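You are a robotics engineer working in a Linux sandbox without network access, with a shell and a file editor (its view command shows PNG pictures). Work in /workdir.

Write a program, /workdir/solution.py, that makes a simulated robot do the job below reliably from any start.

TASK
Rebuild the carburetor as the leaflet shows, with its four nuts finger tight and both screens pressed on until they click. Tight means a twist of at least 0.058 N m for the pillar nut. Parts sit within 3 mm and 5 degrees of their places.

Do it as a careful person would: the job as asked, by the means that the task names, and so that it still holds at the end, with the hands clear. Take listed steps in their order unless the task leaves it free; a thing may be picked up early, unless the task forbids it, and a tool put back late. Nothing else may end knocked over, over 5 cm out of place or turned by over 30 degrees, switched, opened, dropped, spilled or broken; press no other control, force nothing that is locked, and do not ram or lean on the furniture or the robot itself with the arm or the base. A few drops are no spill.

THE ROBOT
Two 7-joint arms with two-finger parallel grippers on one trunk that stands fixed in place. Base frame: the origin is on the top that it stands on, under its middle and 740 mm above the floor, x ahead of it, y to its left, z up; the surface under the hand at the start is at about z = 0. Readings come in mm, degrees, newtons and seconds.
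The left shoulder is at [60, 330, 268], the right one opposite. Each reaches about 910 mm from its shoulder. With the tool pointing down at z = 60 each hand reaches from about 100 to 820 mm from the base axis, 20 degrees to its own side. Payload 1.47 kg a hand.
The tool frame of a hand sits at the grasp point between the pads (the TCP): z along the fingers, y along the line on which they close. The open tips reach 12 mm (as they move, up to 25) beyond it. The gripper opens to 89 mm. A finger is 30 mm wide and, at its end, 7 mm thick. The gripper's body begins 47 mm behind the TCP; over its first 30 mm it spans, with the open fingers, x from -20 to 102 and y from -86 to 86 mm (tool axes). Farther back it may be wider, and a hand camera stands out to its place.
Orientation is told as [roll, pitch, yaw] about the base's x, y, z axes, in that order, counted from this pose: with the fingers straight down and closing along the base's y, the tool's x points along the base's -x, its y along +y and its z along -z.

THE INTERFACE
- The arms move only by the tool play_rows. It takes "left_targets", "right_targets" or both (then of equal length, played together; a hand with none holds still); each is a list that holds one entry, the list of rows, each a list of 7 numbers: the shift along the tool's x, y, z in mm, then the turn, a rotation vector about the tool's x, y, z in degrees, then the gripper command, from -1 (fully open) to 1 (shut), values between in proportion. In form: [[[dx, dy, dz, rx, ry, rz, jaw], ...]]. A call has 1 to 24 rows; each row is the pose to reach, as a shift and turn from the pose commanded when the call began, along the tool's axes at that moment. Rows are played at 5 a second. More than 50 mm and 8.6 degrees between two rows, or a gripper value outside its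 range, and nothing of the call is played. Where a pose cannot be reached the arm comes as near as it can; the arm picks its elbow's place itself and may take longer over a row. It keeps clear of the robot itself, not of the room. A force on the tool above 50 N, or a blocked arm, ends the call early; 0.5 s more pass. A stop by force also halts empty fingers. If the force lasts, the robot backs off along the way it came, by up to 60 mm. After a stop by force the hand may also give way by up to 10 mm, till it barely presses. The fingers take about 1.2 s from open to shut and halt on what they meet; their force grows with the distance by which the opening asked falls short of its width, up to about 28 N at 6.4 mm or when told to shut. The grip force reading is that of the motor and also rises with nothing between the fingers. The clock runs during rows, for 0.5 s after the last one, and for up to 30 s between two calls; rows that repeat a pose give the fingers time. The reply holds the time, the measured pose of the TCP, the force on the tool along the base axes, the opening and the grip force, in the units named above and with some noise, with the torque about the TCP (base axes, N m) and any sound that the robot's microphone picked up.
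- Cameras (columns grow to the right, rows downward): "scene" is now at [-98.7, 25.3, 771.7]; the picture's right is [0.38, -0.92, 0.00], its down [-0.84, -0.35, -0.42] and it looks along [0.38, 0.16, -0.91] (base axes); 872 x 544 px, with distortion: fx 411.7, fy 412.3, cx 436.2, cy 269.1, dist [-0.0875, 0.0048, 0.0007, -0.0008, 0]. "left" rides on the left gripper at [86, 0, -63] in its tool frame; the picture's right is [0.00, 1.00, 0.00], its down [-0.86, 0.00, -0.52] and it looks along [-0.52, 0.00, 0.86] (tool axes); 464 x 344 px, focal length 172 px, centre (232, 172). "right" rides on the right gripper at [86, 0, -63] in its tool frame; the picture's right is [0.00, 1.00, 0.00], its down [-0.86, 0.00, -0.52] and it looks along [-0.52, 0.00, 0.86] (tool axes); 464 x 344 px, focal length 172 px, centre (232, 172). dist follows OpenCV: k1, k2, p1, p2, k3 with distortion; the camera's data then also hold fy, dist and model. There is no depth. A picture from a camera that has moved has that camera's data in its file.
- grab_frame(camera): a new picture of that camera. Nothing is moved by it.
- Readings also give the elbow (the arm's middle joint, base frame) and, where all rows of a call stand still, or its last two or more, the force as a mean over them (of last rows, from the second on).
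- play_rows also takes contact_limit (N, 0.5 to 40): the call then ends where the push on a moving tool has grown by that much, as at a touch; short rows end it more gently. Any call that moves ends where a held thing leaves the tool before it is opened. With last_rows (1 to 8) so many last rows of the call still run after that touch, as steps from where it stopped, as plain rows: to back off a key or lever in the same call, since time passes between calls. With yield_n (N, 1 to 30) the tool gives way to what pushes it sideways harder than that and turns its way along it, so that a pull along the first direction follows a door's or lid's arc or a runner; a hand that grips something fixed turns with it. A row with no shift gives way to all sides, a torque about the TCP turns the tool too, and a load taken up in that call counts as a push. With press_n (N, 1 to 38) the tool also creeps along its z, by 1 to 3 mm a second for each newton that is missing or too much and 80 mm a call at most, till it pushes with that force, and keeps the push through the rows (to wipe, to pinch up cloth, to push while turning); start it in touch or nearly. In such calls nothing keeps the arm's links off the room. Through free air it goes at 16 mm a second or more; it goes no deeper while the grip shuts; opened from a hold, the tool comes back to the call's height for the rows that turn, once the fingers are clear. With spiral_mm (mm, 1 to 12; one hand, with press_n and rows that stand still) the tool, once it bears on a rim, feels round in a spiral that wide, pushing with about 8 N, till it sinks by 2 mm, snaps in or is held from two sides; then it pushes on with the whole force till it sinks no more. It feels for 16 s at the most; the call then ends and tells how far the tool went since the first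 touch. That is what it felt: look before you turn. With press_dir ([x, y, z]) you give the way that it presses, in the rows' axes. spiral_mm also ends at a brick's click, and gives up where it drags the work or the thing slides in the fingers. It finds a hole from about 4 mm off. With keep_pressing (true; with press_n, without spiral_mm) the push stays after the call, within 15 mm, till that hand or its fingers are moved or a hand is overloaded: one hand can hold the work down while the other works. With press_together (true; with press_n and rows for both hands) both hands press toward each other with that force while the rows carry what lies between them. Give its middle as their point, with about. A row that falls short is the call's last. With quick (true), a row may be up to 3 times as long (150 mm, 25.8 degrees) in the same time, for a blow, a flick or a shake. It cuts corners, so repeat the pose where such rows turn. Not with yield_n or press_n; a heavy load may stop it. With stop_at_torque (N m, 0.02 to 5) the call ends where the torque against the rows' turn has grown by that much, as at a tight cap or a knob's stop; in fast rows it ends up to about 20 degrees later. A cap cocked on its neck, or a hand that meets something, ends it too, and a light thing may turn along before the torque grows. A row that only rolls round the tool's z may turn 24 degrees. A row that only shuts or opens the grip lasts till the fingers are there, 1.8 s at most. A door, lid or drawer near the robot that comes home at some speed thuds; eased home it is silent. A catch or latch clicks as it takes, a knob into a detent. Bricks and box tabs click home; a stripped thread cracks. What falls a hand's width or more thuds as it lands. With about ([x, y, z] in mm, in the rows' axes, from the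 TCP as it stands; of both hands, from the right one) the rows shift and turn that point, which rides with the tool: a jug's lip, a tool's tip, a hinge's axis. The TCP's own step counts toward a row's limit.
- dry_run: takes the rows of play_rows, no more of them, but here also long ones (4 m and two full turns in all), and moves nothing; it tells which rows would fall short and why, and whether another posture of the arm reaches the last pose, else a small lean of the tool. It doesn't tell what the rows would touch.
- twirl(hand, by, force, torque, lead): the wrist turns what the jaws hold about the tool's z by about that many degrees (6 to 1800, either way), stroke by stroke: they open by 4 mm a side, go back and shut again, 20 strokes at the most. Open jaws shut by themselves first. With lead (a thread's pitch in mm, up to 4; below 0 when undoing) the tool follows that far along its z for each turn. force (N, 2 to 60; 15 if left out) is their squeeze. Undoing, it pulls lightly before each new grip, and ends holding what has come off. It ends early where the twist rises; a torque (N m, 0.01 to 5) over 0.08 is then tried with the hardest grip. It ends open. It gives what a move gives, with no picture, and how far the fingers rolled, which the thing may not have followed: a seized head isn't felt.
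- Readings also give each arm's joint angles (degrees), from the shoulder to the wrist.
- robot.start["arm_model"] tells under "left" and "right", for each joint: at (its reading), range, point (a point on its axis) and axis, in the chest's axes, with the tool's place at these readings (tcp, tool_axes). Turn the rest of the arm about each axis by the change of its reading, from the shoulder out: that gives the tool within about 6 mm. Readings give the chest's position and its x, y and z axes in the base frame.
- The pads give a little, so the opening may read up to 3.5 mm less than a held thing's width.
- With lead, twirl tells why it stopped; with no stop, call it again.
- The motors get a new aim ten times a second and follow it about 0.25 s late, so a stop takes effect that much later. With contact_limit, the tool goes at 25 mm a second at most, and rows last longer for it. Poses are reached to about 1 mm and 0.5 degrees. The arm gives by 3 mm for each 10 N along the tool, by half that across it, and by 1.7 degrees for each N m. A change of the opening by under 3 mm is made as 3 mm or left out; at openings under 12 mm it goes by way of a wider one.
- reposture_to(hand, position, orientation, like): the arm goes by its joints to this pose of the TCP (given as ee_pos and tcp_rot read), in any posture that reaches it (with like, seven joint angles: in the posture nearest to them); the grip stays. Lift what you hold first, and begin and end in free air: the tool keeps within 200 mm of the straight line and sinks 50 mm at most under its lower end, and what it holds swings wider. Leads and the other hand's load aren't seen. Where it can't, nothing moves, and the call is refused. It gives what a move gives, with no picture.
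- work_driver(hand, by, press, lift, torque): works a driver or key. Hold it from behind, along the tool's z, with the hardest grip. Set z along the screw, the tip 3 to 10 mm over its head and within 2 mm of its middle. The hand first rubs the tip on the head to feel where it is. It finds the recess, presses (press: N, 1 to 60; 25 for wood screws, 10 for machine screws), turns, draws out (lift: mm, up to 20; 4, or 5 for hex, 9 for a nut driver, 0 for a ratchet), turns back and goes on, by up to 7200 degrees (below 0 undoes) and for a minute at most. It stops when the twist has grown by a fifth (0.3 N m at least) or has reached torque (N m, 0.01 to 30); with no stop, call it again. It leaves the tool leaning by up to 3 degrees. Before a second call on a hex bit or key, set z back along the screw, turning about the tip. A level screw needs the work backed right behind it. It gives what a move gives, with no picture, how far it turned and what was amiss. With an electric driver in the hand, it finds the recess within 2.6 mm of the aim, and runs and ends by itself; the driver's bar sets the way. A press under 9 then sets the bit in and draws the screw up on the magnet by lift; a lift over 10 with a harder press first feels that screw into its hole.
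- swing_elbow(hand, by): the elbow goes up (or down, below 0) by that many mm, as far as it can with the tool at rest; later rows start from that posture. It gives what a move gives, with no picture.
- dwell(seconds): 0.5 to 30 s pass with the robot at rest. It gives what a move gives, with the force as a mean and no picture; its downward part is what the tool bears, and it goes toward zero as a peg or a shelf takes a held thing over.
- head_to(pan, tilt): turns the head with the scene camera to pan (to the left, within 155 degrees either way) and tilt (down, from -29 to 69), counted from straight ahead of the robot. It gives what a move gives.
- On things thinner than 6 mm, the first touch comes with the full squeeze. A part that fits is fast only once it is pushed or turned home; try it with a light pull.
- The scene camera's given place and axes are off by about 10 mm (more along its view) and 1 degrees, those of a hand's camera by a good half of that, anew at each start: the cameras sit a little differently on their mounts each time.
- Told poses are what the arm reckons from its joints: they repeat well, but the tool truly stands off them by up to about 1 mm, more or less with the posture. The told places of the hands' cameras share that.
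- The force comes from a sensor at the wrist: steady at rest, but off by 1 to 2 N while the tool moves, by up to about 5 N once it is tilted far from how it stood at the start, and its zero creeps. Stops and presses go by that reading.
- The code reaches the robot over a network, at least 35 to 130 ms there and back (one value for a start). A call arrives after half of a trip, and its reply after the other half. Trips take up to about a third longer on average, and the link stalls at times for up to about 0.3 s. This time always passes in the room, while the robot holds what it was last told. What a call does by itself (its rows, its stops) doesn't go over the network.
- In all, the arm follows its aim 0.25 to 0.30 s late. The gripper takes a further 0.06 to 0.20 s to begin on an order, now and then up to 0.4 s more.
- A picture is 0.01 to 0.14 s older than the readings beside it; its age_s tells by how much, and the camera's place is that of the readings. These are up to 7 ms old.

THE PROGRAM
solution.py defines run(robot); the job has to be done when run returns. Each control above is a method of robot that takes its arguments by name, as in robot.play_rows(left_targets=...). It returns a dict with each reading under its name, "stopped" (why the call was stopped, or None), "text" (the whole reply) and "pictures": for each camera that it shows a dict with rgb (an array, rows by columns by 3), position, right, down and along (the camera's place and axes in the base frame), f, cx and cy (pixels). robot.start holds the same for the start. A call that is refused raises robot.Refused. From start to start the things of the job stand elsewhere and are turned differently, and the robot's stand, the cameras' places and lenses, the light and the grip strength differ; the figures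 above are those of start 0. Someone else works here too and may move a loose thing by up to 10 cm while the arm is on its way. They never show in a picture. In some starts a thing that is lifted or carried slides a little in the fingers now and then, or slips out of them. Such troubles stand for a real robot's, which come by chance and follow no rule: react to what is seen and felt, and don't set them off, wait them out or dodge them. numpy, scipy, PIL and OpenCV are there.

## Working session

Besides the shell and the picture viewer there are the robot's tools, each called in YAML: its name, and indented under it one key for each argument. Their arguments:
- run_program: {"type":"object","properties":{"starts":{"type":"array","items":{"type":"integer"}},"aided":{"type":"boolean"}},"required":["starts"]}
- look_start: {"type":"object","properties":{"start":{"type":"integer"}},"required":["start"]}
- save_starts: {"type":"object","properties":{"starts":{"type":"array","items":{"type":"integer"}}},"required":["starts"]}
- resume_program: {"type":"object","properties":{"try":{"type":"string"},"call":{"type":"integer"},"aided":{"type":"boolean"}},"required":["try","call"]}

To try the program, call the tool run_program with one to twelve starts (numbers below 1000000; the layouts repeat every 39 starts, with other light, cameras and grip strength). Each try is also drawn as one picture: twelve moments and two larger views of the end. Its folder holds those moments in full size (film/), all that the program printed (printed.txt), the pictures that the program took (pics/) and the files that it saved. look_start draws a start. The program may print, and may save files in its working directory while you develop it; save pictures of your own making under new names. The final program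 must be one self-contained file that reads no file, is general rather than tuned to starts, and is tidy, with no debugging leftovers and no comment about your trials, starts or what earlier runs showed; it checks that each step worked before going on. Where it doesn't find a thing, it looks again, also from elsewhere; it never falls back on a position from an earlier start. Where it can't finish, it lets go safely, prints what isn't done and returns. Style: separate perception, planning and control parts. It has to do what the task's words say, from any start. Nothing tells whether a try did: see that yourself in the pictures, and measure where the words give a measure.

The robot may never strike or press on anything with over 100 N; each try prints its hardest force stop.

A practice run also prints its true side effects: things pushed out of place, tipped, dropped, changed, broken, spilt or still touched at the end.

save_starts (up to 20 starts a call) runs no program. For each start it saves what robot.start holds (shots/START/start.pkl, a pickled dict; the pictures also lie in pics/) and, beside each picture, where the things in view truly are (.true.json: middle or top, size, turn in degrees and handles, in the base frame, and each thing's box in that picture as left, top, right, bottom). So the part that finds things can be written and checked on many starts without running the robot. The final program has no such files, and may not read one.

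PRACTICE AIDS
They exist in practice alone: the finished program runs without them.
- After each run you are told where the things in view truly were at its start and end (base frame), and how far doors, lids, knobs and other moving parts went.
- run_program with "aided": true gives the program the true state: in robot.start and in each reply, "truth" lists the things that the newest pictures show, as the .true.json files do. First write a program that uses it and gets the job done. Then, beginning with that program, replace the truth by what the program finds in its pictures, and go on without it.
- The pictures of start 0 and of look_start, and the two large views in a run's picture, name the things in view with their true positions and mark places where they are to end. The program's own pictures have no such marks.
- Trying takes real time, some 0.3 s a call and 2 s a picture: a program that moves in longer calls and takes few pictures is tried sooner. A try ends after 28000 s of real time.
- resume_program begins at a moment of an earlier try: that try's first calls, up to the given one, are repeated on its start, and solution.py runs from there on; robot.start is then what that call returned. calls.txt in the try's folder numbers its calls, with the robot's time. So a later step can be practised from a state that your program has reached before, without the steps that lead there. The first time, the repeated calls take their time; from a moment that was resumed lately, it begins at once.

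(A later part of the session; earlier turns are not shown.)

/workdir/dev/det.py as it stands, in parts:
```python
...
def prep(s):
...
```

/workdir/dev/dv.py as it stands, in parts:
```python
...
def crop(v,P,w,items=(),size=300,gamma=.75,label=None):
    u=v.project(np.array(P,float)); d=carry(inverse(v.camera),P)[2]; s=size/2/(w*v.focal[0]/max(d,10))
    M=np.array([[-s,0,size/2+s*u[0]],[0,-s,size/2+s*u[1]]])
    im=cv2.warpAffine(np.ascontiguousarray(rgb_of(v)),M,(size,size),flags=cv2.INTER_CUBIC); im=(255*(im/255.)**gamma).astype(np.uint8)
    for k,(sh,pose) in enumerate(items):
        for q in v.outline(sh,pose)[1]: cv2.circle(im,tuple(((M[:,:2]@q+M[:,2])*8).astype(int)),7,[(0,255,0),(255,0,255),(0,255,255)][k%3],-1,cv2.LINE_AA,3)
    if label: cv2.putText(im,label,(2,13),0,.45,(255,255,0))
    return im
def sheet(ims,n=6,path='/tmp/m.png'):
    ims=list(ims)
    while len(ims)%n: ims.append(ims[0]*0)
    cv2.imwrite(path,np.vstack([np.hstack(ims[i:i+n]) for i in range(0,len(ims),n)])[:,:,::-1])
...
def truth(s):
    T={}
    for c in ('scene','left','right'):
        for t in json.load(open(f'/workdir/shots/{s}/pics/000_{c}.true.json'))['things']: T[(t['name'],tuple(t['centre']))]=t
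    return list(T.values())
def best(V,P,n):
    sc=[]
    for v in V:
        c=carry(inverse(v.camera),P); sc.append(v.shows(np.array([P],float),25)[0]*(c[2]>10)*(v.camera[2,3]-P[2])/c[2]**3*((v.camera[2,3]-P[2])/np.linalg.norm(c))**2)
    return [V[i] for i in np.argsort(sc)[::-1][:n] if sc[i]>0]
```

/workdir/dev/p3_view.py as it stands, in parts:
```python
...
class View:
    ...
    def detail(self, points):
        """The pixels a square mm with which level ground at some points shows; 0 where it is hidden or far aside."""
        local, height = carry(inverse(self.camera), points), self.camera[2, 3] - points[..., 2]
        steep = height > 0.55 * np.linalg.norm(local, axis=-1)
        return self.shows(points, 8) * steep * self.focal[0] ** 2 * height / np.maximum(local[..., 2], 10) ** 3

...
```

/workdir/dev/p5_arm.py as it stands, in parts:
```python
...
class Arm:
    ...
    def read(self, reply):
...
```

```bash
cd /workdir/dev; cat p3_view.py
```

```text
# ======================================================================================
# Perception
# ======================================================================================

class View:
    """One picture with the pose of its camera, and of the hand that carries it."""

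    def __init__(self, picture, camera, tool=None, gap=0.0):
        self.camera, self.tool, self.gap = camera, tool, gap
        self.focal = np.array([picture["f"], picture.get("fy", picture["f"])])
        self.centre = np.array([picture["cx"], picture["cy"]]) - 0.5
        self.lens = np.array([[self.focal[0], 0, self.centre[0]], [0, self.focal[1], self.centre[1]], [0, 0, 1]])
        rgb = np.ascontiguousarray(picture["rgb"])
        if "dist" in picture:
            rgb = cv2.undistort(rgb, self.lens, np.asarray(picture["dist"], float))
        self.size = np.array(rgb.shape[1::-1])
        self.tone = cv2.GaussianBlur(np.log(rgb.astype(np.float32) + TONE_FLOOR), (0, 0), 0.6)
        self.grain = edge_field(self.tone)
        self.screens = []
        if tool is not None:
            self.screens = [(inverse(tool), box) for box in finger_boxes(gap)]

    def pixels(self, in_camera):
        return in_camera[..., :2] / np.maximum(in_camera[..., 2:], 1.0) * self.focal + self.centre

    def project(self, points):
        return self.pixels(carry(inverse(self.camera), points))

    def shows(self, points, border=4):
        """Which points lie in the picture with nothing known in front of them."""
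        uv = self.project(points)
        good = ((uv > border) & (uv < self.size - 1 - border)).all(-1)
        for to_box, box in self.screens:
            good &= ~box.blocks(carry(to_box, self.camera[:3, 3]), carry(to_box, points))
        return good

    def detail(self, points):
        """The pixels a square mm with which level ground at some points shows; 0 where it is hidden or far aside."""
        local, height = carry(inverse(self.camera), points), self.camera[2, 3] - points[..., 2]
        steep = height > 0.55 * np.linalg.norm(local, axis=-1)
        return self.shows(points, 8) * steep * self.focal[0] ** 2 * height / np.maximum(local[..., 2], 10) ** 3

    def outline(self, shape, pose):
        """The visible edge samples of a shape, with their pixels and the normals there."""
        edges = shape.seen_from(carry(inverse(pose), self.camera[:3, 3]))
        edges = edges[self.shows(carry(pose, edges[:, :3]))]
        uv = self.project(carry(pose, edges[:, :3]))
        along = unit(self.project(carry(pose, edges[:, :3] + 0.1 * edges[:, 3:6])) - uv)
        return edges, uv, along[:, ::-1] * [-1, 1]

    def match(self, shape, pose, reach):
        """For each visible edge sample, the picture's best edge within reach pixels across it."""
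        edges, uv, normal = self.outline(shape, pose)
        if not len(edges):
            return np.zeros((0, 3)), np.zeros((0, 2)), np.zeros((0, 2)), np.zeros(0)
        offsets = np.arange(-reach - 0.5, reach + 0.51, 0.25)
        across = uv[:, None] + normal[:, None] * offsets[:, None]
        beside = normal[:, None, ::-1] * [1, -1]
        profile = sum(sample(self.tone, across + k * beside, cv2.INTER_CUBIC) for k in (-0.8, 0, 0.8)) / 3
        step, offsets = profile[:, 4:] - profile[:, :-4], offsets[2:-2]
        strength = np.sqrt((step ** 2).mean(-1))
        strength[step.mean(-1) * edges[:, 6:] < 0] = 0
        peak = np.zeros_like(strength, bool)
        peak[:, 1:-1] = (strength[:, 1:-1] >= strength[:, :-2]) & (strength[:, 1:-1] > strength[:, 2:])
        best = (peak * strength * np.exp(-(offsets / reach) ** 2)).argmax(1)
        rows = np.flatnonzero(peak[np.arange(len(best)), best])
        left, middle, right = (strength[rows, best[rows] + k] for k in (-1, 0, 1))
        offset = offsets[best[rows]] + 0.125 * (left - right) / (left - 2 * middle + right)
        weight = middle ** 2 / (middle ** 2 + (2 * FAINT_EDGE) ** 2)
        return edges[rows, :3], uv[rows] + normal[rows] * offset[:, None], normal[rows], weight


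TONE_FLOOR = 30.0
FAINT_EDGE = 0.025


def sample(image, uv, how=cv2.INTER_LINEAR):
    """The image's values at a two-dimensional table of pixels."""
    return cv2.remap(image, uv.astype(np.float32), None, how, borderMode=cv2.BORDER_REPLICATE)


def edge_field(tone, faint=FAINT_EDGE):
    """Each pixel's edge direction as a doubled angle, of length near 1 on a clear edge."""
    gx, gy = (cv2.Sobel(tone, cv2.CV_32F, *order, scale=1 / 8) for order in ((1, 0), (0, 1)))
    xx, yy, xy = (gx * gx).mean(-1), (gy * gy).mean(-1), (gx * gy).mean(-1)
    return np.dstack([xx - yy, 2 * xy]) / (xx + yy + faint ** 2)[..., None]


def doubled(normal):
    return np.stack([normal[..., 0] ** 2 - normal[..., 1] ** 2, 2 * normal[..., 0] * normal[..., 1]], -1)


def support(views, shape, pose, shifts=np.zeros((1, 3))):
    """How well the pictures' edges bear out a shape, up to 1, for each of some shifts of its pose."""
    total, count = np.zeros(len(shifts)), 0
    for view in views:
        edges, _, normal = view.outline(shape, pose)
        if len(edges):
            uv = view.project(carry(pose, edges[:, :3]) + shifts[:, None])
            total += (sample(view.grain, uv) * doubled(normal)).sum((1, 2))
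            count += len(edges)
    return total / max(count, 0.25 * len(shape.edges) * len(views), 1)


def align(views, shape, placed, spread, reaches, found=None):
    """Fits unknowns with the given spreads to the edges; placed(x, view) gives the poses of camera and shape.

    found may tell for each view where the shape shows in it to begin with.
    """
    spread = np.asarray(spread, float)
    x, free = np.zeros(len(spread)), np.flatnonzero(spread)

    def misses(x):
        parts = []
        for view, (points, uv, normal, _) in zip(views, matches):
            camera, pose = placed(x, view)
            parts.append(((view.pixels(carry(inverse(camera) @ pose, points)) - uv) * normal).sum(1))
        return np.concatenate(parts)

    for reach in reaches:
        found = found or [view.camera @ inverse(placed(x, view)[0]) @ placed(x, view)[1] for view in views]
        matches, found = [view.match(shape, pose, reach) for view, pose in zip(views, found)], None
        weight, miss = np.concatenate([m[3] for m in matches]), misses(x)
        slope = np.stack([(misses(x + 0.01 * np.eye(len(x))[k]) - miss) / 0.01 for k in free], 1)
        step = np.zeros(len(free))
        for _ in range(6 * bool(len(miss))):
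            scale = max(0.45, reach / 4, np.median(np.abs(miss + slope @ step)))
            w = weight / (scale ** 2 + (miss + slope @ step) ** 2) / 4
            normal_matrix = slope.T @ (slope * w[:, None]) + np.diag(spread[free] ** -2.0)
            step = -np.linalg.solve(normal_matrix, slope.T @ (w * miss) + x[free] / spread[free] ** 2)
        x[free] += step
    return x


def refine(views, shape, pose, spread, reaches=(3, 2, 1.5, 1.5)):
    """The pose near the given one that fits the pictures best."""
    return nudged(pose, align(views, shape, lambda x, view: (view.camera, nudged(pose, x)), spread, reaches))


def search(views, shape, pose, reach, pitch=1.0, yaws=(0,)):
    """The best supported pose within a level reach of the given one, and its support."""
    steps = np.arange(-round(reach / pitch), round(reach / pitch) + 1) * pitch
    shifts = np.stack(np.meshgrid(steps, steps, [0.0]), -1).reshape(-1, 3)
    scores = np.array([support(views, shape, nudged(pose, [0, 0, 0, 0, 0, yaw]), shifts) for yaw in yaws])
    i, j = np.unravel_index(scores.argmax(), scores.shape)
    return nudged(pose, [*shifts[j], 0, 0, yaws[i]]), scores[i, j]


class Chart:
    """A grid on a level plane, onto which pictures are laid."""

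    def __init__(self, low, high, pitch, size=None):
        self.low, self.pitch = np.array(low, float), pitch
        self.size = size or tuple(5 * int(n / 5 + 1) for n in (np.array(high) - self.low) / pitch)

    def points(self, z=0.0):
        x, y = np.meshgrid(*(self.low[k] + self.pitch * np.arange(self.size[k]) for k in (0, 1)))
        return np.stack([x, y, np.full_like(x, z)], -1)

    def lay(self, view, image, z):
        """An image of that view as it falls on the plane at height z."""
        plane = np.array([[self.pitch, 0, self.low[0]], [0, self.pitch, self.low[1]], [0, 0, z], [0, 0, 1]])
        return cv2.warpPerspective(image, view.lens @ (inverse(view.camera) @ plane)[:3], self.size,
                                   flags=cv2.INTER_LINEAR | cv2.WARP_INVERSE_MAP, borderMode=cv2.BORDER_REPLICATE)

    def response(self, grain, edges, yaw=0.0):
        """The support of level edges, turned by yaw, for their origin at each grid point."""
        spin = turn(z=yaw)
        cells = np.round(carry(spin, edges[:, :3])[:, :2] / self.pitch).astype(int)
        half = np.abs(cells).max()
        kernel = np.zeros((2 * half + 1, 2 * half + 1, 2), np.float32)
        np.add.at(kernel, (cells[:, 1] + half, cells[:, 0] + half), -doubled(carry(spin, edges[:, 3:6])) / len(edges))
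        return sum(cv2.filter2D(grain[..., k], -1, kernel[..., k], borderType=cv2.BORDER_CONSTANT) for k in (0, 1))

    def peaks(self, score, count, spacing):
        """The highest separate maxima, as level places with their cells."""
        score, found = score.copy(), []
        for _ in range(count):
            row, column = np.unravel_index(score.argmax(), score.shape)
            found.append((self.low + self.pitch * np.array([column, row]), (row, column)))
            cv2.circle(score, (int(column), int(row)), round(spacing / self.pitch), -9.0, -1)
        return found


def spot_body(view):
    """The body's most likely pose in one picture, and its support."""
    chart = Chart((50, -500), (750, 900), 2.0)
    grain = edge_field(cv2.GaussianBlur(chart.lay(view, view.tone, DECK), (0, 0), 0.8), 0.04)
    grain *= view.shows(chart.points(DECK))[..., None]
    yaws = np.arange(-45, 46, 3)
    scores = np.array([chart.response(grain, BODY.edges, yaw) for yaw in yaws])
    (at, cell), = chart.peaks(scores.max(0), 1, 20)
    pose = shift(*at, DECK) @ turn(z=yaws[scores[:, cell[0], cell[1]].argmax()])
    pose = refine([view], BODY, pose, (8, 8, 10, 0, 0, 3), (5, 4, 3, 2, 1.5))
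    seen = len(view.outline(BODY, pose)[0]) / len(BODY.edges)
    return pose, support([view], BODY, pose)[0] * min(1.0, seen / 0.7)


def calibrate(views, body):
    """The place of a hand's camera in the tool frame, the body's pose, and how well the two fit the views."""
    def placed(x, view):
        return view.tool @ mount(x), nudged(body, [x[6], x[7], 0, 0, 0, x[8]])

    def mount(x):
        return shift(*x[:3]) @ CAMERA_MOUNT @ turn(*x[3:6])

    found = []
    for view in views:
        starts = [search([view], BODY, raised(body, up), 27, 1.5, (-2, 0, 2)) for up in (-10, 0, 10)]
        found.append(refine([view], BODY, max(starts, key=lambda start: start[1])[0], (4, 4, 8, 1, 1, 2), (4, 3, 2)))
    x = align(views, BODY, placed, (8, 8, 8, 1, 1, 1, 15, 15, 3), (2, 3, 2, 1.5, 1.5), found)
    for view in views:
        view.camera = view.tool @ mount(x)
    body = placed(x, views[0])[1]
    return mount(x), body, support(views, BODY, body)[0]


def best_views(views, point, count=5):
    detail = np.array([view.detail(np.array([point], float))[0] for view in views])
    return [views[k] for k in np.argsort(-detail)[:count] if detail[k] > 0.2 * detail.max()]


class Overlay:
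    """Many views laid over each other on a level plane: what lies at its height adds up, the rest is blurred."""

    def __init__(self, views, chart):
        self.chart, self.patches = chart, []
        self.weight, coarse = np.full(chart.size[::-1], 0.05, np.float32), chart.points(22)[2::5, 2::5]
        for view in views:
            detail = cv2.erode(np.minimum(view.detail(coarse), 1).astype(np.float32), np.ones((3, 3)))
            x, y, width, height = cv2.boundingRect((detail > 0.12).astype(np.uint8))
            if width:
                patch = Chart(chart.low + 5 * chart.pitch * np.array([x, y]), None, chart.pitch, (5 * width, 5 * height))
                weight = np.kron(detail[y:y + height, x:x + width], np.ones((5, 5), np.float32))
                cells = np.s_[5 * y:5 * (y + height), 5 * x:5 * (x + width)]
                self.patches.append((view, patch, cells, weight))
                self.weight[cells] += weight

    def mean(self, z, measure=lambda grain: grain):
        total = np.zeros((*self.weight.shape, 2), np.float32)
        for view, patch, cells, weight in self.patches:
            total[cells] += measure(edge_field(patch.lay(view, view.tone, z))) * weight[..., None]
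        return total / self.weight[..., None]

    def outlines(self, kind, allowed, count):
        """The poses at which the level edges of a kind of thing show best."""
        edges = kind.shape.edges[(np.abs(kind.shape.edges[:, 2] - kind.level) < 2) & (kind.shape.edges[:, 5] == 0)]
        reach, grain = np.linalg.norm(edges[:, :2], axis=1).max(), self.mean(kind.level)
        score, turned = np.full(allowed.shape, -1, np.float32), np.zeros(allowed.shape)
        for yaw in np.arange(0, kind.period, 220 / reach) if reach > 30 else (0,):
            response = np.where(allowed, self.chart.response(grain, edges, yaw), -1)
            score, turned = np.maximum(score, response), np.where(response > score, yaw, turned)
        return [shift(*at) @ turn(z=turned[cell]) for at, cell in self.chart.peaks(score, count, 20)]

    def clutter(self, allowed, count, z=22.0):
        """The places, with a measure, where edges run in all directions as they do round a small thing."""
        def crossing(grain):
            size = 4.5 / self.chart.pitch
            strength = cv2.GaussianBlur(np.linalg.norm(grain, axis=-1), (0, 0), size)
            spare = strength - np.linalg.norm(cv2.GaussianBlur(grain, (0, 0), size), axis=-1)
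            return np.sqrt(np.maximum(spare, 0))[..., None]

        score = self.mean(z, crossing)[..., 0] ** 2
        score *= allowed & (score >= cv2.dilate(score, np.ones((5, 5))))
        return [(at, score[cell]) for at, cell in self.chart.peaks(score, count, 14) if score[cell] > 0]


def colour(views, points):
    """The median brightness, warmth (red over blue) and redness (red over green) at some points."""
    tones = np.vstack([sample(view.tone, view.project(points)[None])[0] - view.white for view in views])
    return np.median(np.c_[tones.mean(1), tones[:, 0] - tones[:, 2], tones[:, 0] - tones[:, 1]], axis=0)


def examine(views, kind, pose, reach, yaws):
    """The pose near the given one at which a thing of that kind fits the views best, and its support."""
    if reach > 4:
        pose, _ = search(views, kind.shape, pose, reach, 1.5, yaws[::2])
    pose, _ = search(views, kind.shape, pose, 2, 1.0, yaws)
    pose = refine(views, kind.shape, pose, (2, 2, 0.7, 0, 0, 4 * bool(kind.period)), (2, 1.5))
    return pose, support(views, kind.shape, pose)[0]
```

```bash
cd /workdir/dev; cat p4_plan.py p5_arm.py
```

```text
# ======================================================================================
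# Planning
# ======================================================================================

def about_z(a):
    c, s, o = np.cos(a), np.sin(a), np.zeros_like(a)
    return np.stack([c, -s, o, s, c, o, o, o, o + 1], -1).reshape(*np.shape(a), 3, 3)


def about_y(a):
    c, s, o = np.cos(a), np.sin(a), np.zeros_like(a)
    return np.stack([c, o, s, o, o + 1, o, -s, o, c], -1).reshape(*np.shape(a), 3, 3)


def strain(margin, ample, least):
    """A cost that is 0 where a margin is ample, 1 where it is least and endless below that."""
    return np.where(margin < least, np.inf, (np.maximum(ample - margin, 0) / (ample - least)) ** 2)


class Chain:
    """The kinematics of a seven-joint arm whose joint axes are upright and level by turns."""

    def __init__(self, model, chest):
        points, axes = np.array(model["point"], float), unit(np.array(model["axis"], float))
        tool = pose_of(model["tcp"], np.array(model["tool_axes"]).T)
        for k in reversed(range(7)):
            undo = shift(*points[k]) @ turn(*(-model["at"][k] * axes[k])) @ shift(*-points[k])
            points[k:], axes[k:], tool = carry(undo, points[k:]), axes[k:] @ undo[:3, :3].T, undo @ tool
        self.limits, self.signs = np.array(model["range"], float), np.sign(axes.sum(1))
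        self.shoulder, self.tool_axes = points[0] + chest, tool[:3, :3]
        self.upper, self.fore, self.hand = points[3] - points[0], points[4] - points[3], tool[:3, 3] - points[4]

    def bones(self, postures):
        """The elbow, the forearm's knee, the wrist and the flange for each posture."""
        q = np.radians(postures * self.signs).T
        upper = about_z(q[0]) @ about_y(q[1]) @ about_z(q[2])
        fore = upper @ about_y(q[3])
        hand = fore @ about_z(q[4]) @ about_y(q[5])
        elbow = self.shoulder + upper @ self.upper
        wrist = elbow + fore @ self.fore
        return elbow, elbow + fore @ (self.fore * [1, 0, 0.3]), wrist, wrist + hand @ (self.hand * [1, 0, 0.2])

    def postures(self, pose):
        """Joint angles that bring the tool to a pose, for many angles of the last joint."""
        last = np.radians(np.arange(-171.0, 172, 3))
        hand = pose[:3, :3] @ self.tool_axes.T @ about_z(-last)
        to_wrist = pose[:3, 3] - hand @ self.hand - self.shoulder
        upper, fore = np.linalg.norm(self.upper), np.linalg.norm(self.fore)
        found = []
        with np.errstate(invalid="ignore", divide="ignore"):
            bend = np.arccos(((to_wrist ** 2).sum(1) - upper ** 2 - fore ** 2) / (2 * upper * fore))
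            bend += np.arctan2(*self.upper[::2]) - np.arctan2(*self.fore[::2])
            way, way_in_fore = unit(to_wrist), unit(self.upper @ about_y(bend) + self.fore)
            hinge = hand[:, :, 1]
            along = (way * hinge).sum(1, keepdims=True)
            first = unit(way - along * hinge)
            cosine = way_in_fore[:, 2:] / np.sqrt(1 - along ** 2)
            for side in (1, -1):
                z = cosine * first + side * np.sqrt(1 - cosine ** 2) * np.cross(hinge, first)
                y = unit(np.cross(z, way)) * np.sign(way_in_fore[:, :1])
                forearm = np.stack([np.cross(y, z), y, z], -1)
                u, w = forearm @ about_y(-bend), np.swapaxes(forearm, 1, 2) @ hand
                s = np.where(u[:, 2, 0] < 0, 1, -1)
                found.append(np.c_[np.arctan2(s * u[:, 1, 2], s * u[:, 0, 2]), s * np.arccos(u[:, 2, 2]),
                                   np.arctan2(s * u[:, 2, 1], -s * u[:, 2, 0]), bend,
                                   np.arctan2(-w[:, 0, 1], w[:, 1, 1]), np.arctan2(-w[:, 2, 0], w[:, 2, 2]), last])
        found = np.degrees(np.vstack(found)) * self.signs
        return found[((found > self.limits[:, 0]) & (found < self.limits[:, 1])).all(1)]

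    def awkwardness(self, postures):
        """A cost for joints near their limits, an outstretched arm and an elbow that hangs sideways."""
        elbow, _, wrist, _ = self.bones(postures)
        margins = np.minimum(postures - self.limits[:, 0], self.limits[:, 1] - postures)
        cost = 2 * strain(margins, np.array([20, 15, 15, 13, 15, 15, 30]), 3.5).sum(1)
        cost += 3 * strain(postures[:, 3], 55, 28)
        normal = unit(np.cross(elbow - self.shoulder, wrist - self.shoulder))
        sag = np.degrees(np.arcsin(np.abs(normal[:, 2])))
        contorted = flipped(postures) & ((postures[:, 4] < 0) | (postures[:, 5] > 0))
        return np.where(contorted | (elbow[:, 2] < self.shoulder[2] + 20), np.inf, cost + 4 * strain(-sag, 0, -45))

    def drawn_in(self, pose):
        """The pose of a hand that points down, drawn toward the shoulder if it lies out of reach."""
        stretch = 0.96 * (np.linalg.norm(self.upper) + np.linalg.norm(self.fore))
        reach = abs(self.hand[0]) + np.sqrt(stretch ** 2 - (pose[2, 3] + self.hand[2] - self.shoulder[2]) ** 2)
        out = pose[:2, 3] - self.shoulder[:2]
        return shift(*unit(out) * min(0.0, reach - np.linalg.norm(out))) @ pose

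    def bearing(self, pose):
        return np.degrees(np.arctan2(*(pose[:2, 3] - self.shoulder[:2])[::-1]))


def flipped(posture):
    """Whether the wrist lies beyond the hand, which lets the hand come close to the arm's own foot."""
    return np.abs(posture[..., 4]) > 100


@dataclass(eq=False)
class Thing:
    shape: Shape
    pose: np.ndarray

    def distance(self, points):
        return self.shape.distance(carry(inverse(self.pose), points))


class Room:
    """What the arms must keep clear of."""

    def __init__(self, chains, body):
        pole = [Drum(52, 0, 60), Box((-60, -27, 0), (30, 27, 340)), Box((-160, -35, 300), (10, 35, 850))]
        column = [Drum(64, 0, 15), Drum(54, 0, 200), Drum(62, 200, 330)]
        self.pole = Thing(Shape(pole), np.eye(4))
        self.columns = {chain: Thing(Shape(column), shift(*chain.shoulder[:2])) for chain in chains}
        self.idle_arms = {chain: Thing(Shape([Drum(128, 205, 620)]), shift(*chain.shoulder[:2])) for chain in chains}
        self.body = Thing(BODY_BLOCK, body)
        wall, next_station = Box((385, -2000, 0), (500, 2000, 1000)), Box((-90, -1400, 0), (400, -560, 190))
        self.bench = Thing(Shape([wall, next_station, Box((-90, -620, 0), (400, -415, 75))]), raised(body, -DECK))
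        self.leaflet = Thing(Shape([Box((0, -330, 0), (60, 330, 320))]), body @ shift(222, -35, -DECK) @ LEAFLET_LEAN)
        self.things = []

    def robot_itself(self, chain):
        return [self.pole, *self.columns.values(), *(idle for c, idle in self.idle_arms.items() if c is not chain)]

    def hand_cost(self, chain, poses, gap, ample=14.0, least=0.3, leave_out=()):
        """For each pose of a hand, a cost for the things that it comes near."""
        points, cost = carry(poses, hand_skin(round(gap))), np.zeros(len(poses))
        itself = self.robot_itself(chain)
        for thing in [*itself, self.body, self.bench, self.leaflet, *self.things]:
            near = thing.distance(poses[:, :3, 3]) < 165 + ample
            if near.any() and thing not in leave_out:
                local = carry(inverse(thing.pose), points[near].reshape(-1, 3)).reshape(near.sum(), -1, 3)
                for solid in thing.shape.solids:
                    cost[near] += 3 * strain(solid.distance(local).min(1) - 8 * (thing in itself), ample, least)
        return np.where(points[..., 2].min(1) < 0.8, np.inf, cost)

    def arm_cost(self, chain, postures, pose):
        """For each posture, a cost for what the arm's links come near, its own shoulder included."""
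        bones = np.array(chain.bones(postures))
        points = np.concatenate([bones[:-1] + share * np.diff(bones, axis=0) for share in (0.25, 0.5, 0.75, 1)])
        others = [thing for thing in self.robot_itself(chain) if thing is not self.columns[chain]]
        room = np.min([thing.distance(points) for thing in [*others, self.body, self.bench, self.leaflet]], axis=(0, 1))
        housing = chain.shoulder + about_z(np.radians(postures[:, 0] * chain.signs[0])) @ [0, 78 * chain.signs[0], 0]
        balls = [(bones[2], 50), (bones[3], 42), (carry(pose, (0, 0, -110)), 55), (carry(pose, (80, 0, -80)), 30)]
        own = [self.columns[chain].distance(middle) - radius for middle, radius in balls[:2]]
        own += [np.linalg.norm(middle - housing, axis=1) - 52 - radius for middle, radius in balls]
        return 3 * strain(room, 110, 60) + 3 * strain(np.min(own, axis=0), 35, 2)

    def best_postures(self, chain, pose):
        """The best posture for a pose, with its cost, for the plain wrist and for the flipped one."""
        postures = chain.postures(pose)
        cost = chain.awkwardness(postures)
        postures, cost, best = postures[np.isfinite(cost)], cost[np.isfinite(cost)], {}
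        cost = cost + self.arm_cost(chain, postures, pose)
        for flip in np.unique(flipped(postures[np.isfinite(cost)])):
            k = np.where(flipped(postures) == flip, cost, np.inf).argmin()
            best[bool(flip)] = postures[k], cost[k]
        return best


TRAVEL_HEIGHT = 250.0


def steps_along(corners, pitch=40.0, angle=20.0):
    """Poses along a way through corner poses, no farther apart than that."""
    poses = []
    for a, b in zip(corners, corners[1:]):
        count = int(np.ceil(effort(a, b, pitch, angle)))
        poses += [between(a, b, (k + 1) / count) for k in range(count)]
    return poses


def effort(a, b, pitch, angle):
    return max(np.linalg.norm(b[:3, 3] - a[:3, 3]) / pitch, np.linalg.norm(rotation_vector(b @ inverse(a))) / angle)


def plan_way(room, chain, start, posture, goal, goal_posture, gap, height=TRAVEL_HEIGHT):
    """Corner poses up, across and down to a goal, with the hand turning the way that the last joint allows."""
    swing = wrap(chain.bearing(goal) - chain.bearing(start)) - chain.signs[6] * (goal_posture[6] - posture[6])
    swing += wrap(heading(goal) - heading(start) - swing)
    a, b = (chain.drawn_in(raised(pose, max(0.0, height - pose[2, 3]))) for pose in (start, goal))
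    hub = np.r_[(room.body.pose[:2, 3] + chain.shoulder[:2] + [330, 0]) / 2, max(a[2, 3], b[2, 3])]
    unswung = turn(z=-swing) @ b

    def corner(position, share):
        return pose_of(position, (turn(z=share * swing) @ between(a, unswung, share))[:3, :3])

    def across(places, shares):
        ticks = np.linspace(0, len(shares) - 1, 3 * len(shares) - 2)
        table = np.array([np.interp(ticks, np.arange(len(shares)), column) for column in np.c_[places, shares].T]).T
        return [corner(row[:3], row[3]) for row in table]

    p, q = a[:3, 3], b[:3, 3]
    ways = [across([p, q], [0, 1]), across([p, hub, q], [0, 0.5, 1]), across([p, hub, hub, q], [0, 0, 1, 1])]
    costs = []
    for extra, way in enumerate(ways):
        poses = np.array(steps_along(way) or way)
        cramped = strain(np.linalg.norm(poses[1:-1, :2, 3] - chain.shoulder[:2], axis=1), 200, 90)
        costs.append(2 * extra + np.minimum(room.hand_cost(chain, poses, gap, 25, 3), 50).max() + 10 * cramped.max(initial=0))
        if costs[-1] < 2 * extra + 2:
            break
    return [*ways[int(np.argmin(costs))], goal]


LOOKING_GAP = 30.0


def viewpoint(room, chain, pose):
    """The plain posture in which the hand can look from a pose, or None."""
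    posture, cost = room.best_postures(chain, pose).get(False, (None, np.inf))
    return posture if cost < 2 and room.hand_cost(chain, pose[None], LOOKING_GAP, 40, 16)[0] < np.inf else None


def plan_calibration(room, chain):
    """Poses, with their postures, that show the body to a hand's camera from well apart."""
    middle, stops = room.body.pose @ shift(20), []
    for swing, along, aside, height in ((-120, -30, 0, 72), (-60, -10, 50, 95), (0, -40, -50, 80),
                                        (60, 10, -20, 110), (120, -35, 45, 75)):
        pose = hand_at(*middle[:2, 3], DECK + height, chain.bearing(middle) + swing) @ shift(along, aside)
        for outward in (0, 20, -20, 40, -40):
            moved = nudged(pose, np.r_[outward * unit(middle[:2, 3] - chain.shoulder[:2]), 0, 0, 0, 0])
            posture = viewpoint(room, chain, moved)
            if posture is not None:
                stops.append((moved, posture))
                break
    return stops


def plan_survey(room, chains, view, cells, need, height=185.0, most=28):
    """For each arm, poses and postures that together show the cells with the needed pixels a square mm."""
    low, high = cells.min(0) - 60, cells.max(0) + 61
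    places = [(x, y) for x in np.arange(max(low[0], 140), high[0], 60) for y in np.arange(low[1], high[1], 60)]
    poses = [hand_at(x, y, height, yaw) for x, y in places for yaw in range(0, 360, 45)]
    walls = [room.body, room.pole, *room.columns.values()]
    gains = np.zeros((len(poses), len(cells)), np.float32)
    for pose, gain in zip(poses, gains):
        camera = pose @ CAMERA_MOUNT
        points, way = carry(inverse(camera), cells), unit(camera[:3, 3] - cells)
        uv = view.pixels(points)
        seen = np.flatnonzero(((uv > 25) & (uv < view.size - 25)).all(1) & (way[:, 2] > 0.66))
        rays = (cells[seen] + way[seen] * np.array([15, 40, 70, 100, 130, 170])[:, None, None]).reshape(-1, 3)
        seen = seen[np.min([wall.distance(rays) for wall in walls], axis=0).reshape(6, -1).min(0) > 3]
        gain[seen] = np.minimum(view.focal[0] ** 2 * (camera[2, 3] - cells[seen, 2]) / points[seen, 2] ** 3, 0.6)
    need, tours, worth = np.full(len(cells), need, np.float32), {chain: [] for chain in chains}, None
    while sum(map(len, tours.values())) < most:
        if worth is None:
            worth = np.minimum(gains, need).sum(1)
        k = worth.argmax()
        if worth[k] < max(0.3, 0.004 * len(cells)):
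            break
        for chain in sorted(chains, key=lambda c: np.linalg.norm(poses[k][:2, 3] - c.shoulder[:2])):
            posture = viewpoint(room, chain, poses[k])
            if posture is not None and abs(posture[6]) < 140:
                tours[chain].append((poses[k], posture))
                need, worth = np.maximum(need - gains[k], 0), None
                break
        gains[k] = 0
        if worth is not None:
            worth[k] = 0
    return tours


def in_short_order(stops, pose, posture):
    """The stops in an order that wastes little travel."""
    def length(order):
        way = [(pose, posture), *order]
        return sum(max(apart(a, b) / ROW_SHIFT, abs(p[6] - q[6]) / ROW_TURN) for (a, p), (b, q) in zip(way, way[1:]))

    while True:
        turned = [stops[:i] + stops[i:j][::-1] + stops[j:] for j in range(len(stops) + 1) for i in range(j - 1)]
        best = min(turned, key=length, default=stops)
        if length(best) > length(stops) - 0.1:
            return stops
        stops = best


# ======================================================================================
# Control
# ======================================================================================

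ROW_SHIFT, ROW_TURN, ROWS_A_CALL = 48.0, 7.4, 24


class Setback(Exception):
    """A step did not work as it should."""


class Arm:
    """One arm with its gripper and its camera."""

    def __init__(self, robot, side):
        self.robot, self.side = robot, side
        self.chain = Chain(robot.start["arm_model"][side], np.array(robot.start["chest position"], float))
        self.mount = CAMERA_MOUNT
        self.read(robot.start)
        self.jaw = 1 - 2 * min(self.gap / FULL_GAP, 1.0)

    def read(self, reply):
        reading = {name: np.array(reply[f"{self.side}_{name}"], float)
                   for name in ("ee_pos", "tcp_rot", "ft_force", "ft_torque", "finger_gap", "joint angles")}
        axes = Rotation.from_euler("xyz", reading["tcp_rot"], degrees=True).as_matrix()
        self.pose = pose_of(reading["ee_pos"], axes) @ HAND_DOWN
        self.force, self.torque = reading["ft_force"], reading["ft_torque"]
        self.gap, self.posture = float(reading["finger_gap"]), reading["joint angles"]
        return reply

    def rows(self, poses):
        steps = [inverse(self.pose) @ pose for pose in poses]
        return {f"{self.side}_targets": [[[*map(float, np.r_[step[:3, 3], rotation_vector(step)]), float(self.jaw)]
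                                          for step in steps]]}

    def play(self, poses, **options):
        return self.read(self.robot.play_rows(**self.rows(poses), **options))

    def follow(self, corners, pace=1.0, gap=None, **options):
        """Moves through corner poses, easing in and out. Returns why it was stopped, if it was."""
        if gap is not None:
            self.jaw = 1 - 2 * min(gap / FULL_GAP, 1.0)
        corners = [self.pose, *corners]
        marks = np.cumsum([0] + [effort(a, b, ROW_SHIFT * pace, ROW_TURN) + 1e-6 for a, b in zip(corners, corners[1:])])
        calls = int(np.ceil(marks[-1] / (ROWS_A_CALL - 4)))
        count = int(np.ceil(marks[-1] / calls)) + (3 if marks[-1] > 0.3 else 1)
        strides = np.minimum(np.minimum((np.arange(count) + 1) / 2, ((count - np.arange(count)) / 3) ** 2), 1)
        for call in range(calls):
            at = marks[-1] * (call + np.cumsum(strides) / strides.sum()) / calls
            legs = np.clip(np.searchsorted(marks, at) - 1, 0, len(corners) - 2)
            poses = [between(corners[k], corners[k + 1], (s - marks[k]) / (marks[k + 1] - marks[k]))
                     for k, s in zip(legs, at)]
            if effort(self.pose, poses[0], ROW_SHIFT, ROW_TURN) > 1:
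                raise Setback(f"the {self.side} arm fell short on its way")
            stopped = self.play(poses, **options)["stopped"]
            if stopped:
                return stopped
        return None

    def move(self, *corners, within=3.0, **options):
        """Moves through free air to the last of some poses."""
        for way in (corners, corners[-1:]):
            stopped = self.follow(way, **options)
            if stopped:
                raise Setback(f"the {self.side} arm was stopped: {stopped}")
            miss = effort(self.pose, corners[-1], within, max(0.5, within / 3))
            if miss < 1:
                return
            if effort(self.pose, corners[-1], 40, 15) > 1:
                break
        if effort(self.pose, corners[-1], max(within, 2.0), 2.0) > 1:
            raise Setback(f"the {self.side} arm fell short of its aim")

    def reposture(self, pose, posture):
        angles = Rotation.from_matrix((pose @ HAND_DOWN)[:3, :3]).as_euler("xyz", degrees=True)
        try:
            reply = self.robot.reposture_to(hand=self.side, position=pose[:3, 3].tolist(), orientation=angles.tolist(),
                                            like=posture.tolist())
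        except self.robot.Refused:
            return False
        return not self.read(reply)["stopped"]

    def reaches(self, *poses):
        return "every row is in reach" in self.robot.dry_run(**self.rows(poses))["text"]

    def look(self):
        picture = self.robot.grab_frame(camera=self.side)["pictures"][self.side]
        told = np.array([picture["right"], picture["down"], picture["along"]], float).T
        tool = pose_of(self.pose[:3, 3], Rotation.from_matrix(told @ CAMERA_MOUNT[:3, :3].T).as_matrix())
        return View(picture, tool @ self.mount, tool, self.gap)
```

```bash
cd /workdir/dev; cat p6_job.py hooks.py dv.py det.py fake.py
```

```text
class Fitter:
    """Does the job with the two arms."""

    def __init__(self, robot):
        self.robot = robot
        self.arms = [Arm(robot, side) for side in ("left", "right")]
        self.room = Room([arm.chain for arm in self.arms], self.find_body())
        self.hands, self.views, self.working = [], [], None

    def find_body(self):
        """The body's rough pose, from the first pictures or else from others of the head."""
        def spot(picture):
            axes = np.array([picture["right"], picture["down"], picture["along"]], float).T
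            return spot_body(View(picture, pose_of(picture["position"], axes)))

        spots = [spot(picture) for picture in self.robot.start["pictures"].values()]
        for pan in (0, 35, -35, 70):
            if max(score for _, score in spots) > 0.75:
                break
            self.robot.head_to(pan=pan, tilt=60)
            spots.append(spot(self.robot.grab_frame(camera="scene")["pictures"]["scene"]))
        pose, score = max(spots, key=lambda spot: spot[1])
        if score < 0.55:
            raise Setback("the carburetor's body is nowhere to be seen")
        return shift(*pose[:2, 3], DECK) @ turn(z=heading(pose))

    def travel(self, arm, goal, posture, height=TRAVEL_HEIGHT, **options):
        """Takes a hand to a goal, with the other one out of the way."""
        if self.working is not arm:
            self.park(*[other for other in self.arms if other is not arm])
            self.working = arm
        way = plan_way(self.room, arm.chain, arm.pose, arm.posture, goal, posture, arm.gap, height)
        arm.move(*way, **options)

    def park(self, arm):
        """Swings an arm out to its own side."""
        x, y = arm.chain.shoulder[:2]
        bearing = 65 * np.sign(y)
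        spot = carry(turn(z=bearing), (440, 0, 320)) + [x, y, 0]
        pose = hand_at(*spot, bearing + np.clip(wrap(heading(arm.pose) - arm.chain.bearing(arm.pose)), -130, 130))
        posture = self.room.best_postures(arm.chain, pose)[False][0]
        arm.move(*plan_way(self.room, arm.chain, arm.pose, arm.posture, pose, posture, arm.gap, 320), within=30)

    def look_from(self, arm, stops):
        views = []
        for pose, posture in in_short_order(stops, arm.pose, arm.posture):
            try:
                self.travel(arm, pose, posture, pose[2, 3], within=15, gap=LOOKING_GAP)
            except Setback as e:
                note("view failed", e, pose[:3, 3], heading(pose), arm.pose[:3, 3], arm.posture)
            views.append(arm.look())
        return views

    def survey(self):
        stops = {arm: plan_calibration(self.room, arm.chain) for arm in self.arms}
        self.hands = [arm for arm in self.arms if len(stops[arm]) >= 4]
        cells = carry(self.room.body.pose, Chart((-270, -395), (330, 425), 25).points(25 - DECK).reshape(-1, 3))
        cells = cells[(cells[:, 0] > -10) & (np.min([t.distance(cells) for t in [self.room.pole, self.room.body, *self.room.columns.values()]], axis=0) > 18)]
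        local = carry(inverse(self.room.body.pose), cells)
        cells = cells[(local[:, 0] < 235) | (np.abs(local[:, 1] + 35) > 170)]
        sample_view = View(self.robot.start["pictures"]["left"], np.eye(4))
        tours = plan_survey(self.room, [arm.chain for arm in self.hands], sample_view, cells, 1.3)
        for arm in self.hands:
            views = self.look_from(arm, stops[arm])
            arm.mount, self.room.body.pose, fit = calibrate(views, self.room.body.pose)
            note("calibrated", arm.side, len(views), fit, self.room.body.pose[:2, 3], heading(self.room.body.pose), len(tours[arm.chain]))
            self.views += views + self.look_from(arm, tours[arm.chain])


def run(robot):
    fitter = Fitter(robot)
    fitter.survey()


# ---- development hooks (not part of the final program) ----
import pickle as _pickle, time as _time, traceback as _traceback
np.set_printoptions(precision=2, suppress=True, linewidth=170)
LOG = {"views": [], "calls": 0, "t": 0.0}


def note(*a):
    print(f"[{LOG['calls']} {LOG['t']:.0f}s]", *[np.round(x, 2) if isinstance(x, (float, np.floating)) else x for x in a], flush=True)


class _Spy:
    def __init__(self, robot):
        self._r, self.start, self.Refused = robot, robot.start, robot.Refused

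    def __getattr__(self, name):
        def call(**k):
            LOG["calls"] += 1
            try:
                r = getattr(self._r, name)(**k)
            except self.Refused as e:
                LOG["calls"] -= 1
                note("REFUSED", name, str(e)[:200])
                raise
            LOG["t"] = r.get("t", LOG["t"])
            if name == "grab_frame":
                LOG["picture"] = r["pictures"][k["camera"]]
            LOG["reply"] = r
            return r
        return call


_look = Arm.look


def _logged_look(self):
    v = _look(self)
    p = dict(LOG["picture"])
    p["rgb"] = cv2.imencode(".png", p["rgb"])[1]
    LOG["views"].append(dict(call=LOG["calls"], side=self.side, tool=v.tool, pose=self.pose, gap=self.gap, picture=p, posture=self.posture, mount=self.mount))
    return v


Arm.look = _logged_look
_init = Fitter.__init__


def _logged_init(self, robot):
    LOG["fitter"] = self
    _init(self, robot)


Fitter.__init__ = _logged_init
_run = run


def run(robot):
    t0 = _time.time()
    try:
        _run(_Spy(robot))
    except Exception:
        print(_traceback.format_exc()[-1500:])
    finally:
        f = LOG.get("fitter")
        out = dict(views=LOG["views"], start={k: v for k, v in robot.start.items() if k != "pictures"})
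        if f is not None and hasattr(f, "room"):
            out.update(body=f.room.body.pose, mounts={a.side: a.mount for a in f.arms})
        _pickle.dump(out, open("log.pkl", "wb"))
        note("real", _time.time() - t0, "cpu", _time.process_time(), "wall", _time.strftime("%H:%M:%S"))
import sys,pickle,glob,json,os
os.environ.setdefault('OMP_NUM_THREADS','1')
for f in sorted(glob.glob('/workdir/dev/p[0-9]*.py')): exec(compile(open(f).read(),f,'exec'))
np.set_printoptions(precision=2,suppress=True,linewidth=170)
def told(c): return pose_of(c['position'],np.array([c['right'],c['down'],c['along']]).T)
M0={'right':[-3.75,-7.6,9.5,.48,.08,-.26],'left':[1.76,-3.57,.67,-.17,-.7,-.07]}
def oldview(l):
    tag,h,(p,R),c=l[:4]; Rt=told(c)[:3,:3]@CAMERA_MOUNT[:3,:3].T; tool=pose_of(p,Rt); m=M0[h]
    v=View(c,tool@shift(*m[:3])@CAMERA_MOUNT@turn(*m[3:]),tool,88.8); v.rgb=c['rgb']; return v
def rgb_of(v): return np.clip(np.exp(v.tone)-TONE_FLOOR,0,255).astype(np.uint8) if not hasattr(v,'rgb') else v.rgb
def crop(v,P,w,items=(),size=300,gamma=.75,label=None):
    u=v.project(np.array(P,float)); d=carry(inverse(v.camera),P)[2]; s=size/2/(w*v.focal[0]/max(d,10))
    M=np.array([[-s,0,size/2+s*u[0]],[0,-s,size/2+s*u[1]]])
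    im=cv2.warpAffine(np.ascontiguousarray(rgb_of(v)),M,(size,size),flags=cv2.INTER_CUBIC); im=(255*(im/255.)**gamma).astype(np.uint8)
    for k,(sh,pose) in enumerate(items):
        for q in v.outline(sh,pose)[1]: cv2.circle(im,tuple(((M[:,:2]@q+M[:,2])*8).astype(int)),7,[(0,255,0),(255,0,255),(0,255,255)][k%3],-1,cv2.LINE_AA,3)
    if label: cv2.putText(im,label,(2,13),0,.45,(255,255,0))
    return im
def sheet(ims,n=6,path='/tmp/m.png'):
    ims=list(ims)
    while len(ims)%n: ims.append(ims[0]*0)
    cv2.imwrite(path,np.vstack([np.hstack(ims[i:i+n]) for i in range(0,len(ims),n)])[:,:,::-1])
def load(run):
    L=pickle.load(open(glob.glob(f'/workdir/runs/{run}/log.pkl')[-1],'rb')); V=[]
    for e in L['views']:
        p=dict(e['picture']); p['rgb']=cv2.imdecode(p['rgb'],1)
        m=L['mounts'][e['side']] if 'mounts' in L else e['mount']
        v=View(p,e['tool']@m,e['tool'],e['gap']); v.rgb=p['rgb']; v.e=e; v.side=e['side']; v.call=e['call']; V.append(v)
    return L,V
def truth(s):
    T={}
    for c in ('scene','left','right'):
        for t in json.load(open(f'/workdir/shots/{s}/pics/000_{c}.true.json'))['things']: T[(t['name'],tuple(t['centre']))]=t
    return list(T.values())
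def best(V,P,n):
    sc=[]
    for v in V:
        c=carry(inverse(v.camera),P); sc.append(v.shows(np.array([P],float),25)[0]*(c[2]>10)*(v.camera[2,3]-P[2])/c[2]**3*((v.camera[2,3]-P[2])/np.linalg.norm(c))**2)
    return [V[i] for i in np.argsort(sc)[::-1][:n] if sc[i]>0]
exec(open('dv.py').read())
import time
NAME={'choke tube':CHOKE,'booster venturi':BOOSTER,'emulsion tube':EMULSION,'idle jet':JET,'fuel float':FLOAT,'pump spring':SPRING,'pump plunger':PLUNGER,'carburetor cover':COVER,'air trumpet':TRUMPET,'pillar nut':NUT,'gauze screen':SCREEN}
RUNS={s:f'009_start{s}' for s in (0,1,2,3,4,5,7,8,12,15,17,18)}; RUNS.update({s:f'008_start{s}' for s in (6,9,11)})
def prep(s):
    L,V=load(RUNS[s]); b=L['body']
    for v in V: v.screens+=[(inverse(b),Box((-52,-74,-118),(92,74,-2)))]+[(shift(-60,-y),Box((-45,-45,0),(45,45,300))) for y in (330,-330)]+[(np.eye(4),Box((-40,-25,0),(28,25,330)))]
    for side in ('left','right'):
        vs=[v for v in V if v.side==side]
        if vs:
            w=np.median(np.vstack([sample(v.tone,v.project(carry(b,[(38,0,0),(-35,0,0),(38,20,0),(-35,20,0),(45,-20,0)]))[None])[0] for v in vs[:4]]),axis=0)
            for v in vs: v.white=w
    return L,V,b
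def region(b,pitch):
    ch=Chart(np.maximum(b[:2,3]+(-300,-420),(-30,-9999)),b[:2,3]+(370,450),pitch); Q=ch.points(0); P=carry(inverse(b),Q)
    ok=(P[...,1]>-405)&(P[...,1]<425)&~((np.abs(P[...,0]-20)<74)&(np.abs(P[...,1])<88))&~((P[...,0]>240)&(np.abs(P[...,1]+25)<190))&(P[...,0]<360)
    for y in (330,-330,0): ok&=np.linalg.norm(Q[...,:2]-(60*(y!=0),y),axis=-1)>(72 if y else 58)
    return ch,ok
# a stand-in robot with perfect motion and blank pictures, for checking plans offline
class Fake:
    class Refused(Exception): pass
    def __init__(s,n):
        s.start=pickle.load(open(f'/workdir/shots/{n}/start.pkl','rb')); s.r=dict(s.start); s.t=0
        s.C={h:Chain(s.start['arm_model'][h],np.array(s.start['chest position'])) for h in ('left','right')}
    def pose(s,h): return pose_of(s.r[h+'_ee_pos'],Rotation.from_euler('xyz',s.r[h+'_tcp_rot'],degrees=True).as_matrix())@HAND_DOWN
    def put(s,h,P,like=None):
        s.r[h+'_ee_pos']=P[:3,3]; s.r[h+'_tcp_rot']=Rotation.from_matrix((P@HAND_DOWN)[:3,:3]).as_euler('xyz',degrees=True)
        Q=s.C[h].postures(P); q=np.array(s.r[h+'_joint angles'] if like is None else like)
        if not len(Q): print('  unreachable',h,P[:3,3]); return
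        k=np.linalg.norm(Q-q,axis=1).argmin()
        if like is None and np.abs(Q[k]-q)[3:].max()>35: print('  jump',h,P[:3,3].round(),q.round(),Q[k].round())
        s.r[h+'_joint angles']=Q[k]
    def play_rows(s,**k):
        h='left' if 'left_targets' in k else 'right'; rows=k[h+'_targets'][0]; P0=s.pose(h); last=P0; assert len(rows)<=24
        for r in rows:
            P=P0@shift(*r[:3])@turn(*r[3:6]); assert effort(last,P,50,8.6)<=1,(effort(last,P,50,8.6),len(rows)); last=P; s.put(h,P)
        s.r[h+'_finger_gap']=44.4*(1-r[6]); s.t+=.2*len(rows)+.6; s.r['t']=s.t; return dict(s.r)
    def grab_frame(s,camera):
        p=dict(s.start['pictures'][camera]); c=s.pose(camera)@CAMERA_MOUNT
        p.update(position=c[:3,3],right=c[:3,0],down=c[:3,1],along=c[:3,2]); return {'pictures':{camera:p}}
```

View /workdir/start0/pics/000_scene.png

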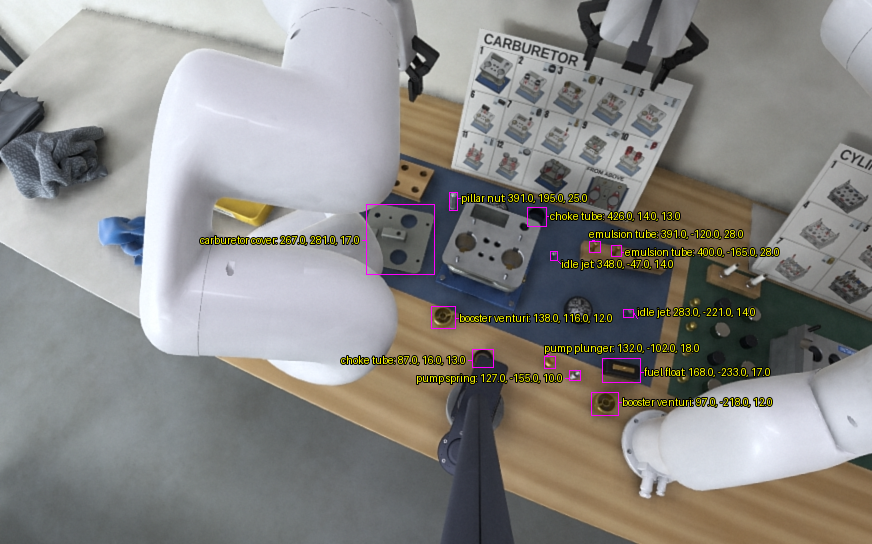

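```bash
cd /workdir; ls runs; ls runs/009_start8; cat runs/009_start8/printed.txt | cut -c1-250 | head -30; cd dev; python3 - <<'E'
exec(open('dv.py').read())
for t in truth(8): print({k:v for k,v in t.items() if k!='box'})
E
```

```text
002_start1
003_start0
004_start0
005_start0
006_start0
007_start0
008_start0
008_start11
008_start6
008_start9
009_start0
009_start1
009_start12
009_start15
009_start17
009_start18
009_start2
009_start3
009_start4
009_start5
009_start7
009_start8
calls.txt
film
film.png
log.pkl
pics
printed.txt
solution.py
[11 24s] calibrated left 5 0.95 [304.79 125.38] -0.05 15
[52 89s] calibrated right 5 0.94 [305.12 124.94] -0.08 7
[66 110s] real 167.17 cpu 6.59 wall 00:55:28
{'name': 'choke tube', 'centre': [222.0, 50.0, 13.0], 'size': [37.0, 37.0, 26.0], 'yaw': -3.0, 'tilt': 0, 'foot_top_z': [0.0, 26.0]}
{'name': 'choke tube', 'centre': [267.0, -160.0, 13.0], 'size': [37.0, 37.0, 26.0], 'yaw': 31.0, 'tilt': 0, 'foot_top_z': [0.0, 26.0]}
{'name': 'booster venturi', 'centre': [283.0, 8.0, 12.0], 'size': [37.0, 46.0, 24.0], 'yaw': -75.0, 'tilt': 0, 'foot_top_z': [0.0, 24.0]}
{'name': 'booster venturi', 'centre': [311.0, -75.0, 12.0], 'size': [37.0, 46.0, 24.0], 'yaw': -154.0, 'tilt': 0, 'foot_top_z': [0.0, 24.0]}
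{'name': 'emulsion tube', 'centre': [453.0, 22.0, 28.0], 'size': [10.0, 10.0, 48.0], 'yaw': -88.0, 'tilt': 0, 'foot_top_z': [4.0, 52.0]}
{'name': 'emulsion tube', 'centre': [454.0, -24.0, 28.0], 'size': [10.0, 10.0, 48.0], 'yaw': -79.0, 'tilt': 0, 'foot_top_z': [4.0, 52.0]}
{'name': 'idle jet', 'centre': [179.0, 30.0, 14.0], 'size': [8.0, 8.0, 28.0], 'yaw': 112.0, 'tilt': 0, 'foot_top_z': [0.0, 28.0]}
{'name': 'idle jet', 'centre': [330.0, -147.0, 14.0], 'size': [8.0, 8.0, 28.0], 'yaw': 151.0, 'tilt': 0, 'foot_top_z': [0.0, 28.0]}
{'name': 'fuel float', 'centre': [599.0, -155.0, 17.0], 'size': [66.0, 28.0, 34.0], 'yaw': 21.0, 'tilt': 0, 'foot_top_z': [0.0, 34.0]}
{'name': 'pump spring', 'centre': [214.0, 107.0, 10.0], 'size': [15.0, 15.0, 20.0], 'yaw': 139.0, 'tilt': 0, 'foot_top_z': [0.0, 20.0]}
{'name': 'pump plunger', 'centre': [153.0, 87.0, 18.0], 'size': [16.0, 16.0, 36.0], 'yaw': 51.0, 'tilt': 0, 'foot_top_z': [0.0, 36.0]}
{'name': 'carburetor cover', 'centre': [318.0, 322.0, 17.0], 'size': [146.0, 142.0, 33.0], 'yaw': 108.0, 'tilt': 0, 'foot_top_z': [0.0, 33.0]}
{'name': 'air trumpet', 'centre': [533.0, 476.0, 18.0], 'size': [49.0, 101.0, 36.0], 'yaw': -158.0, 'tilt': 0, 'foot_top_z': [0.0, 36.0]}
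{'name': 'pillar nut', 'centre': [445.0, 242.0, 25.0], 'size': [15.0, 15.0, 49.0], 'yaw': 120.0, 'tilt': 0, 'foot_top_z': [0.0, 49.0]}
{'name': 'pillar nut', 'centre': [307.0, 517.0, 25.0], 'size': [15.0, 15.0, 49.0], 'yaw': 61.0, 'tilt': 0, 'foot_top_z': [0.0, 49.0]}
{'name': 'pillar nut', 'centre': [194.0, 245.0, 25.0], 'size': [15.0, 15.0, 49.0], 'yaw': 117.0, 'tilt': 0, 'foot_top_z': [0.0, 49.0]}
```

```bash
cd /workdir/dev; cat > /tmp/a.py <<'E'
exec(open('det.py').read())
ims=[]
for s in (7,0,3,8):
    L,V,b=prep(s)
    t=[t for t in truth(s) if t['name']=='pump spring'][0]
    P=np.array(t['centre'])
    for v in best(V,P,6): ims.append(crop(v,P,22,size=220,label=f'{s} {v.side[0]} {v.detail(P[None])[0]:.2f}'))
    while len(ims)%6: ims.append(ims[0]*0)
sheet(ims)
E
python3 - < /tmp/a.py
```

```text
(no output)
```

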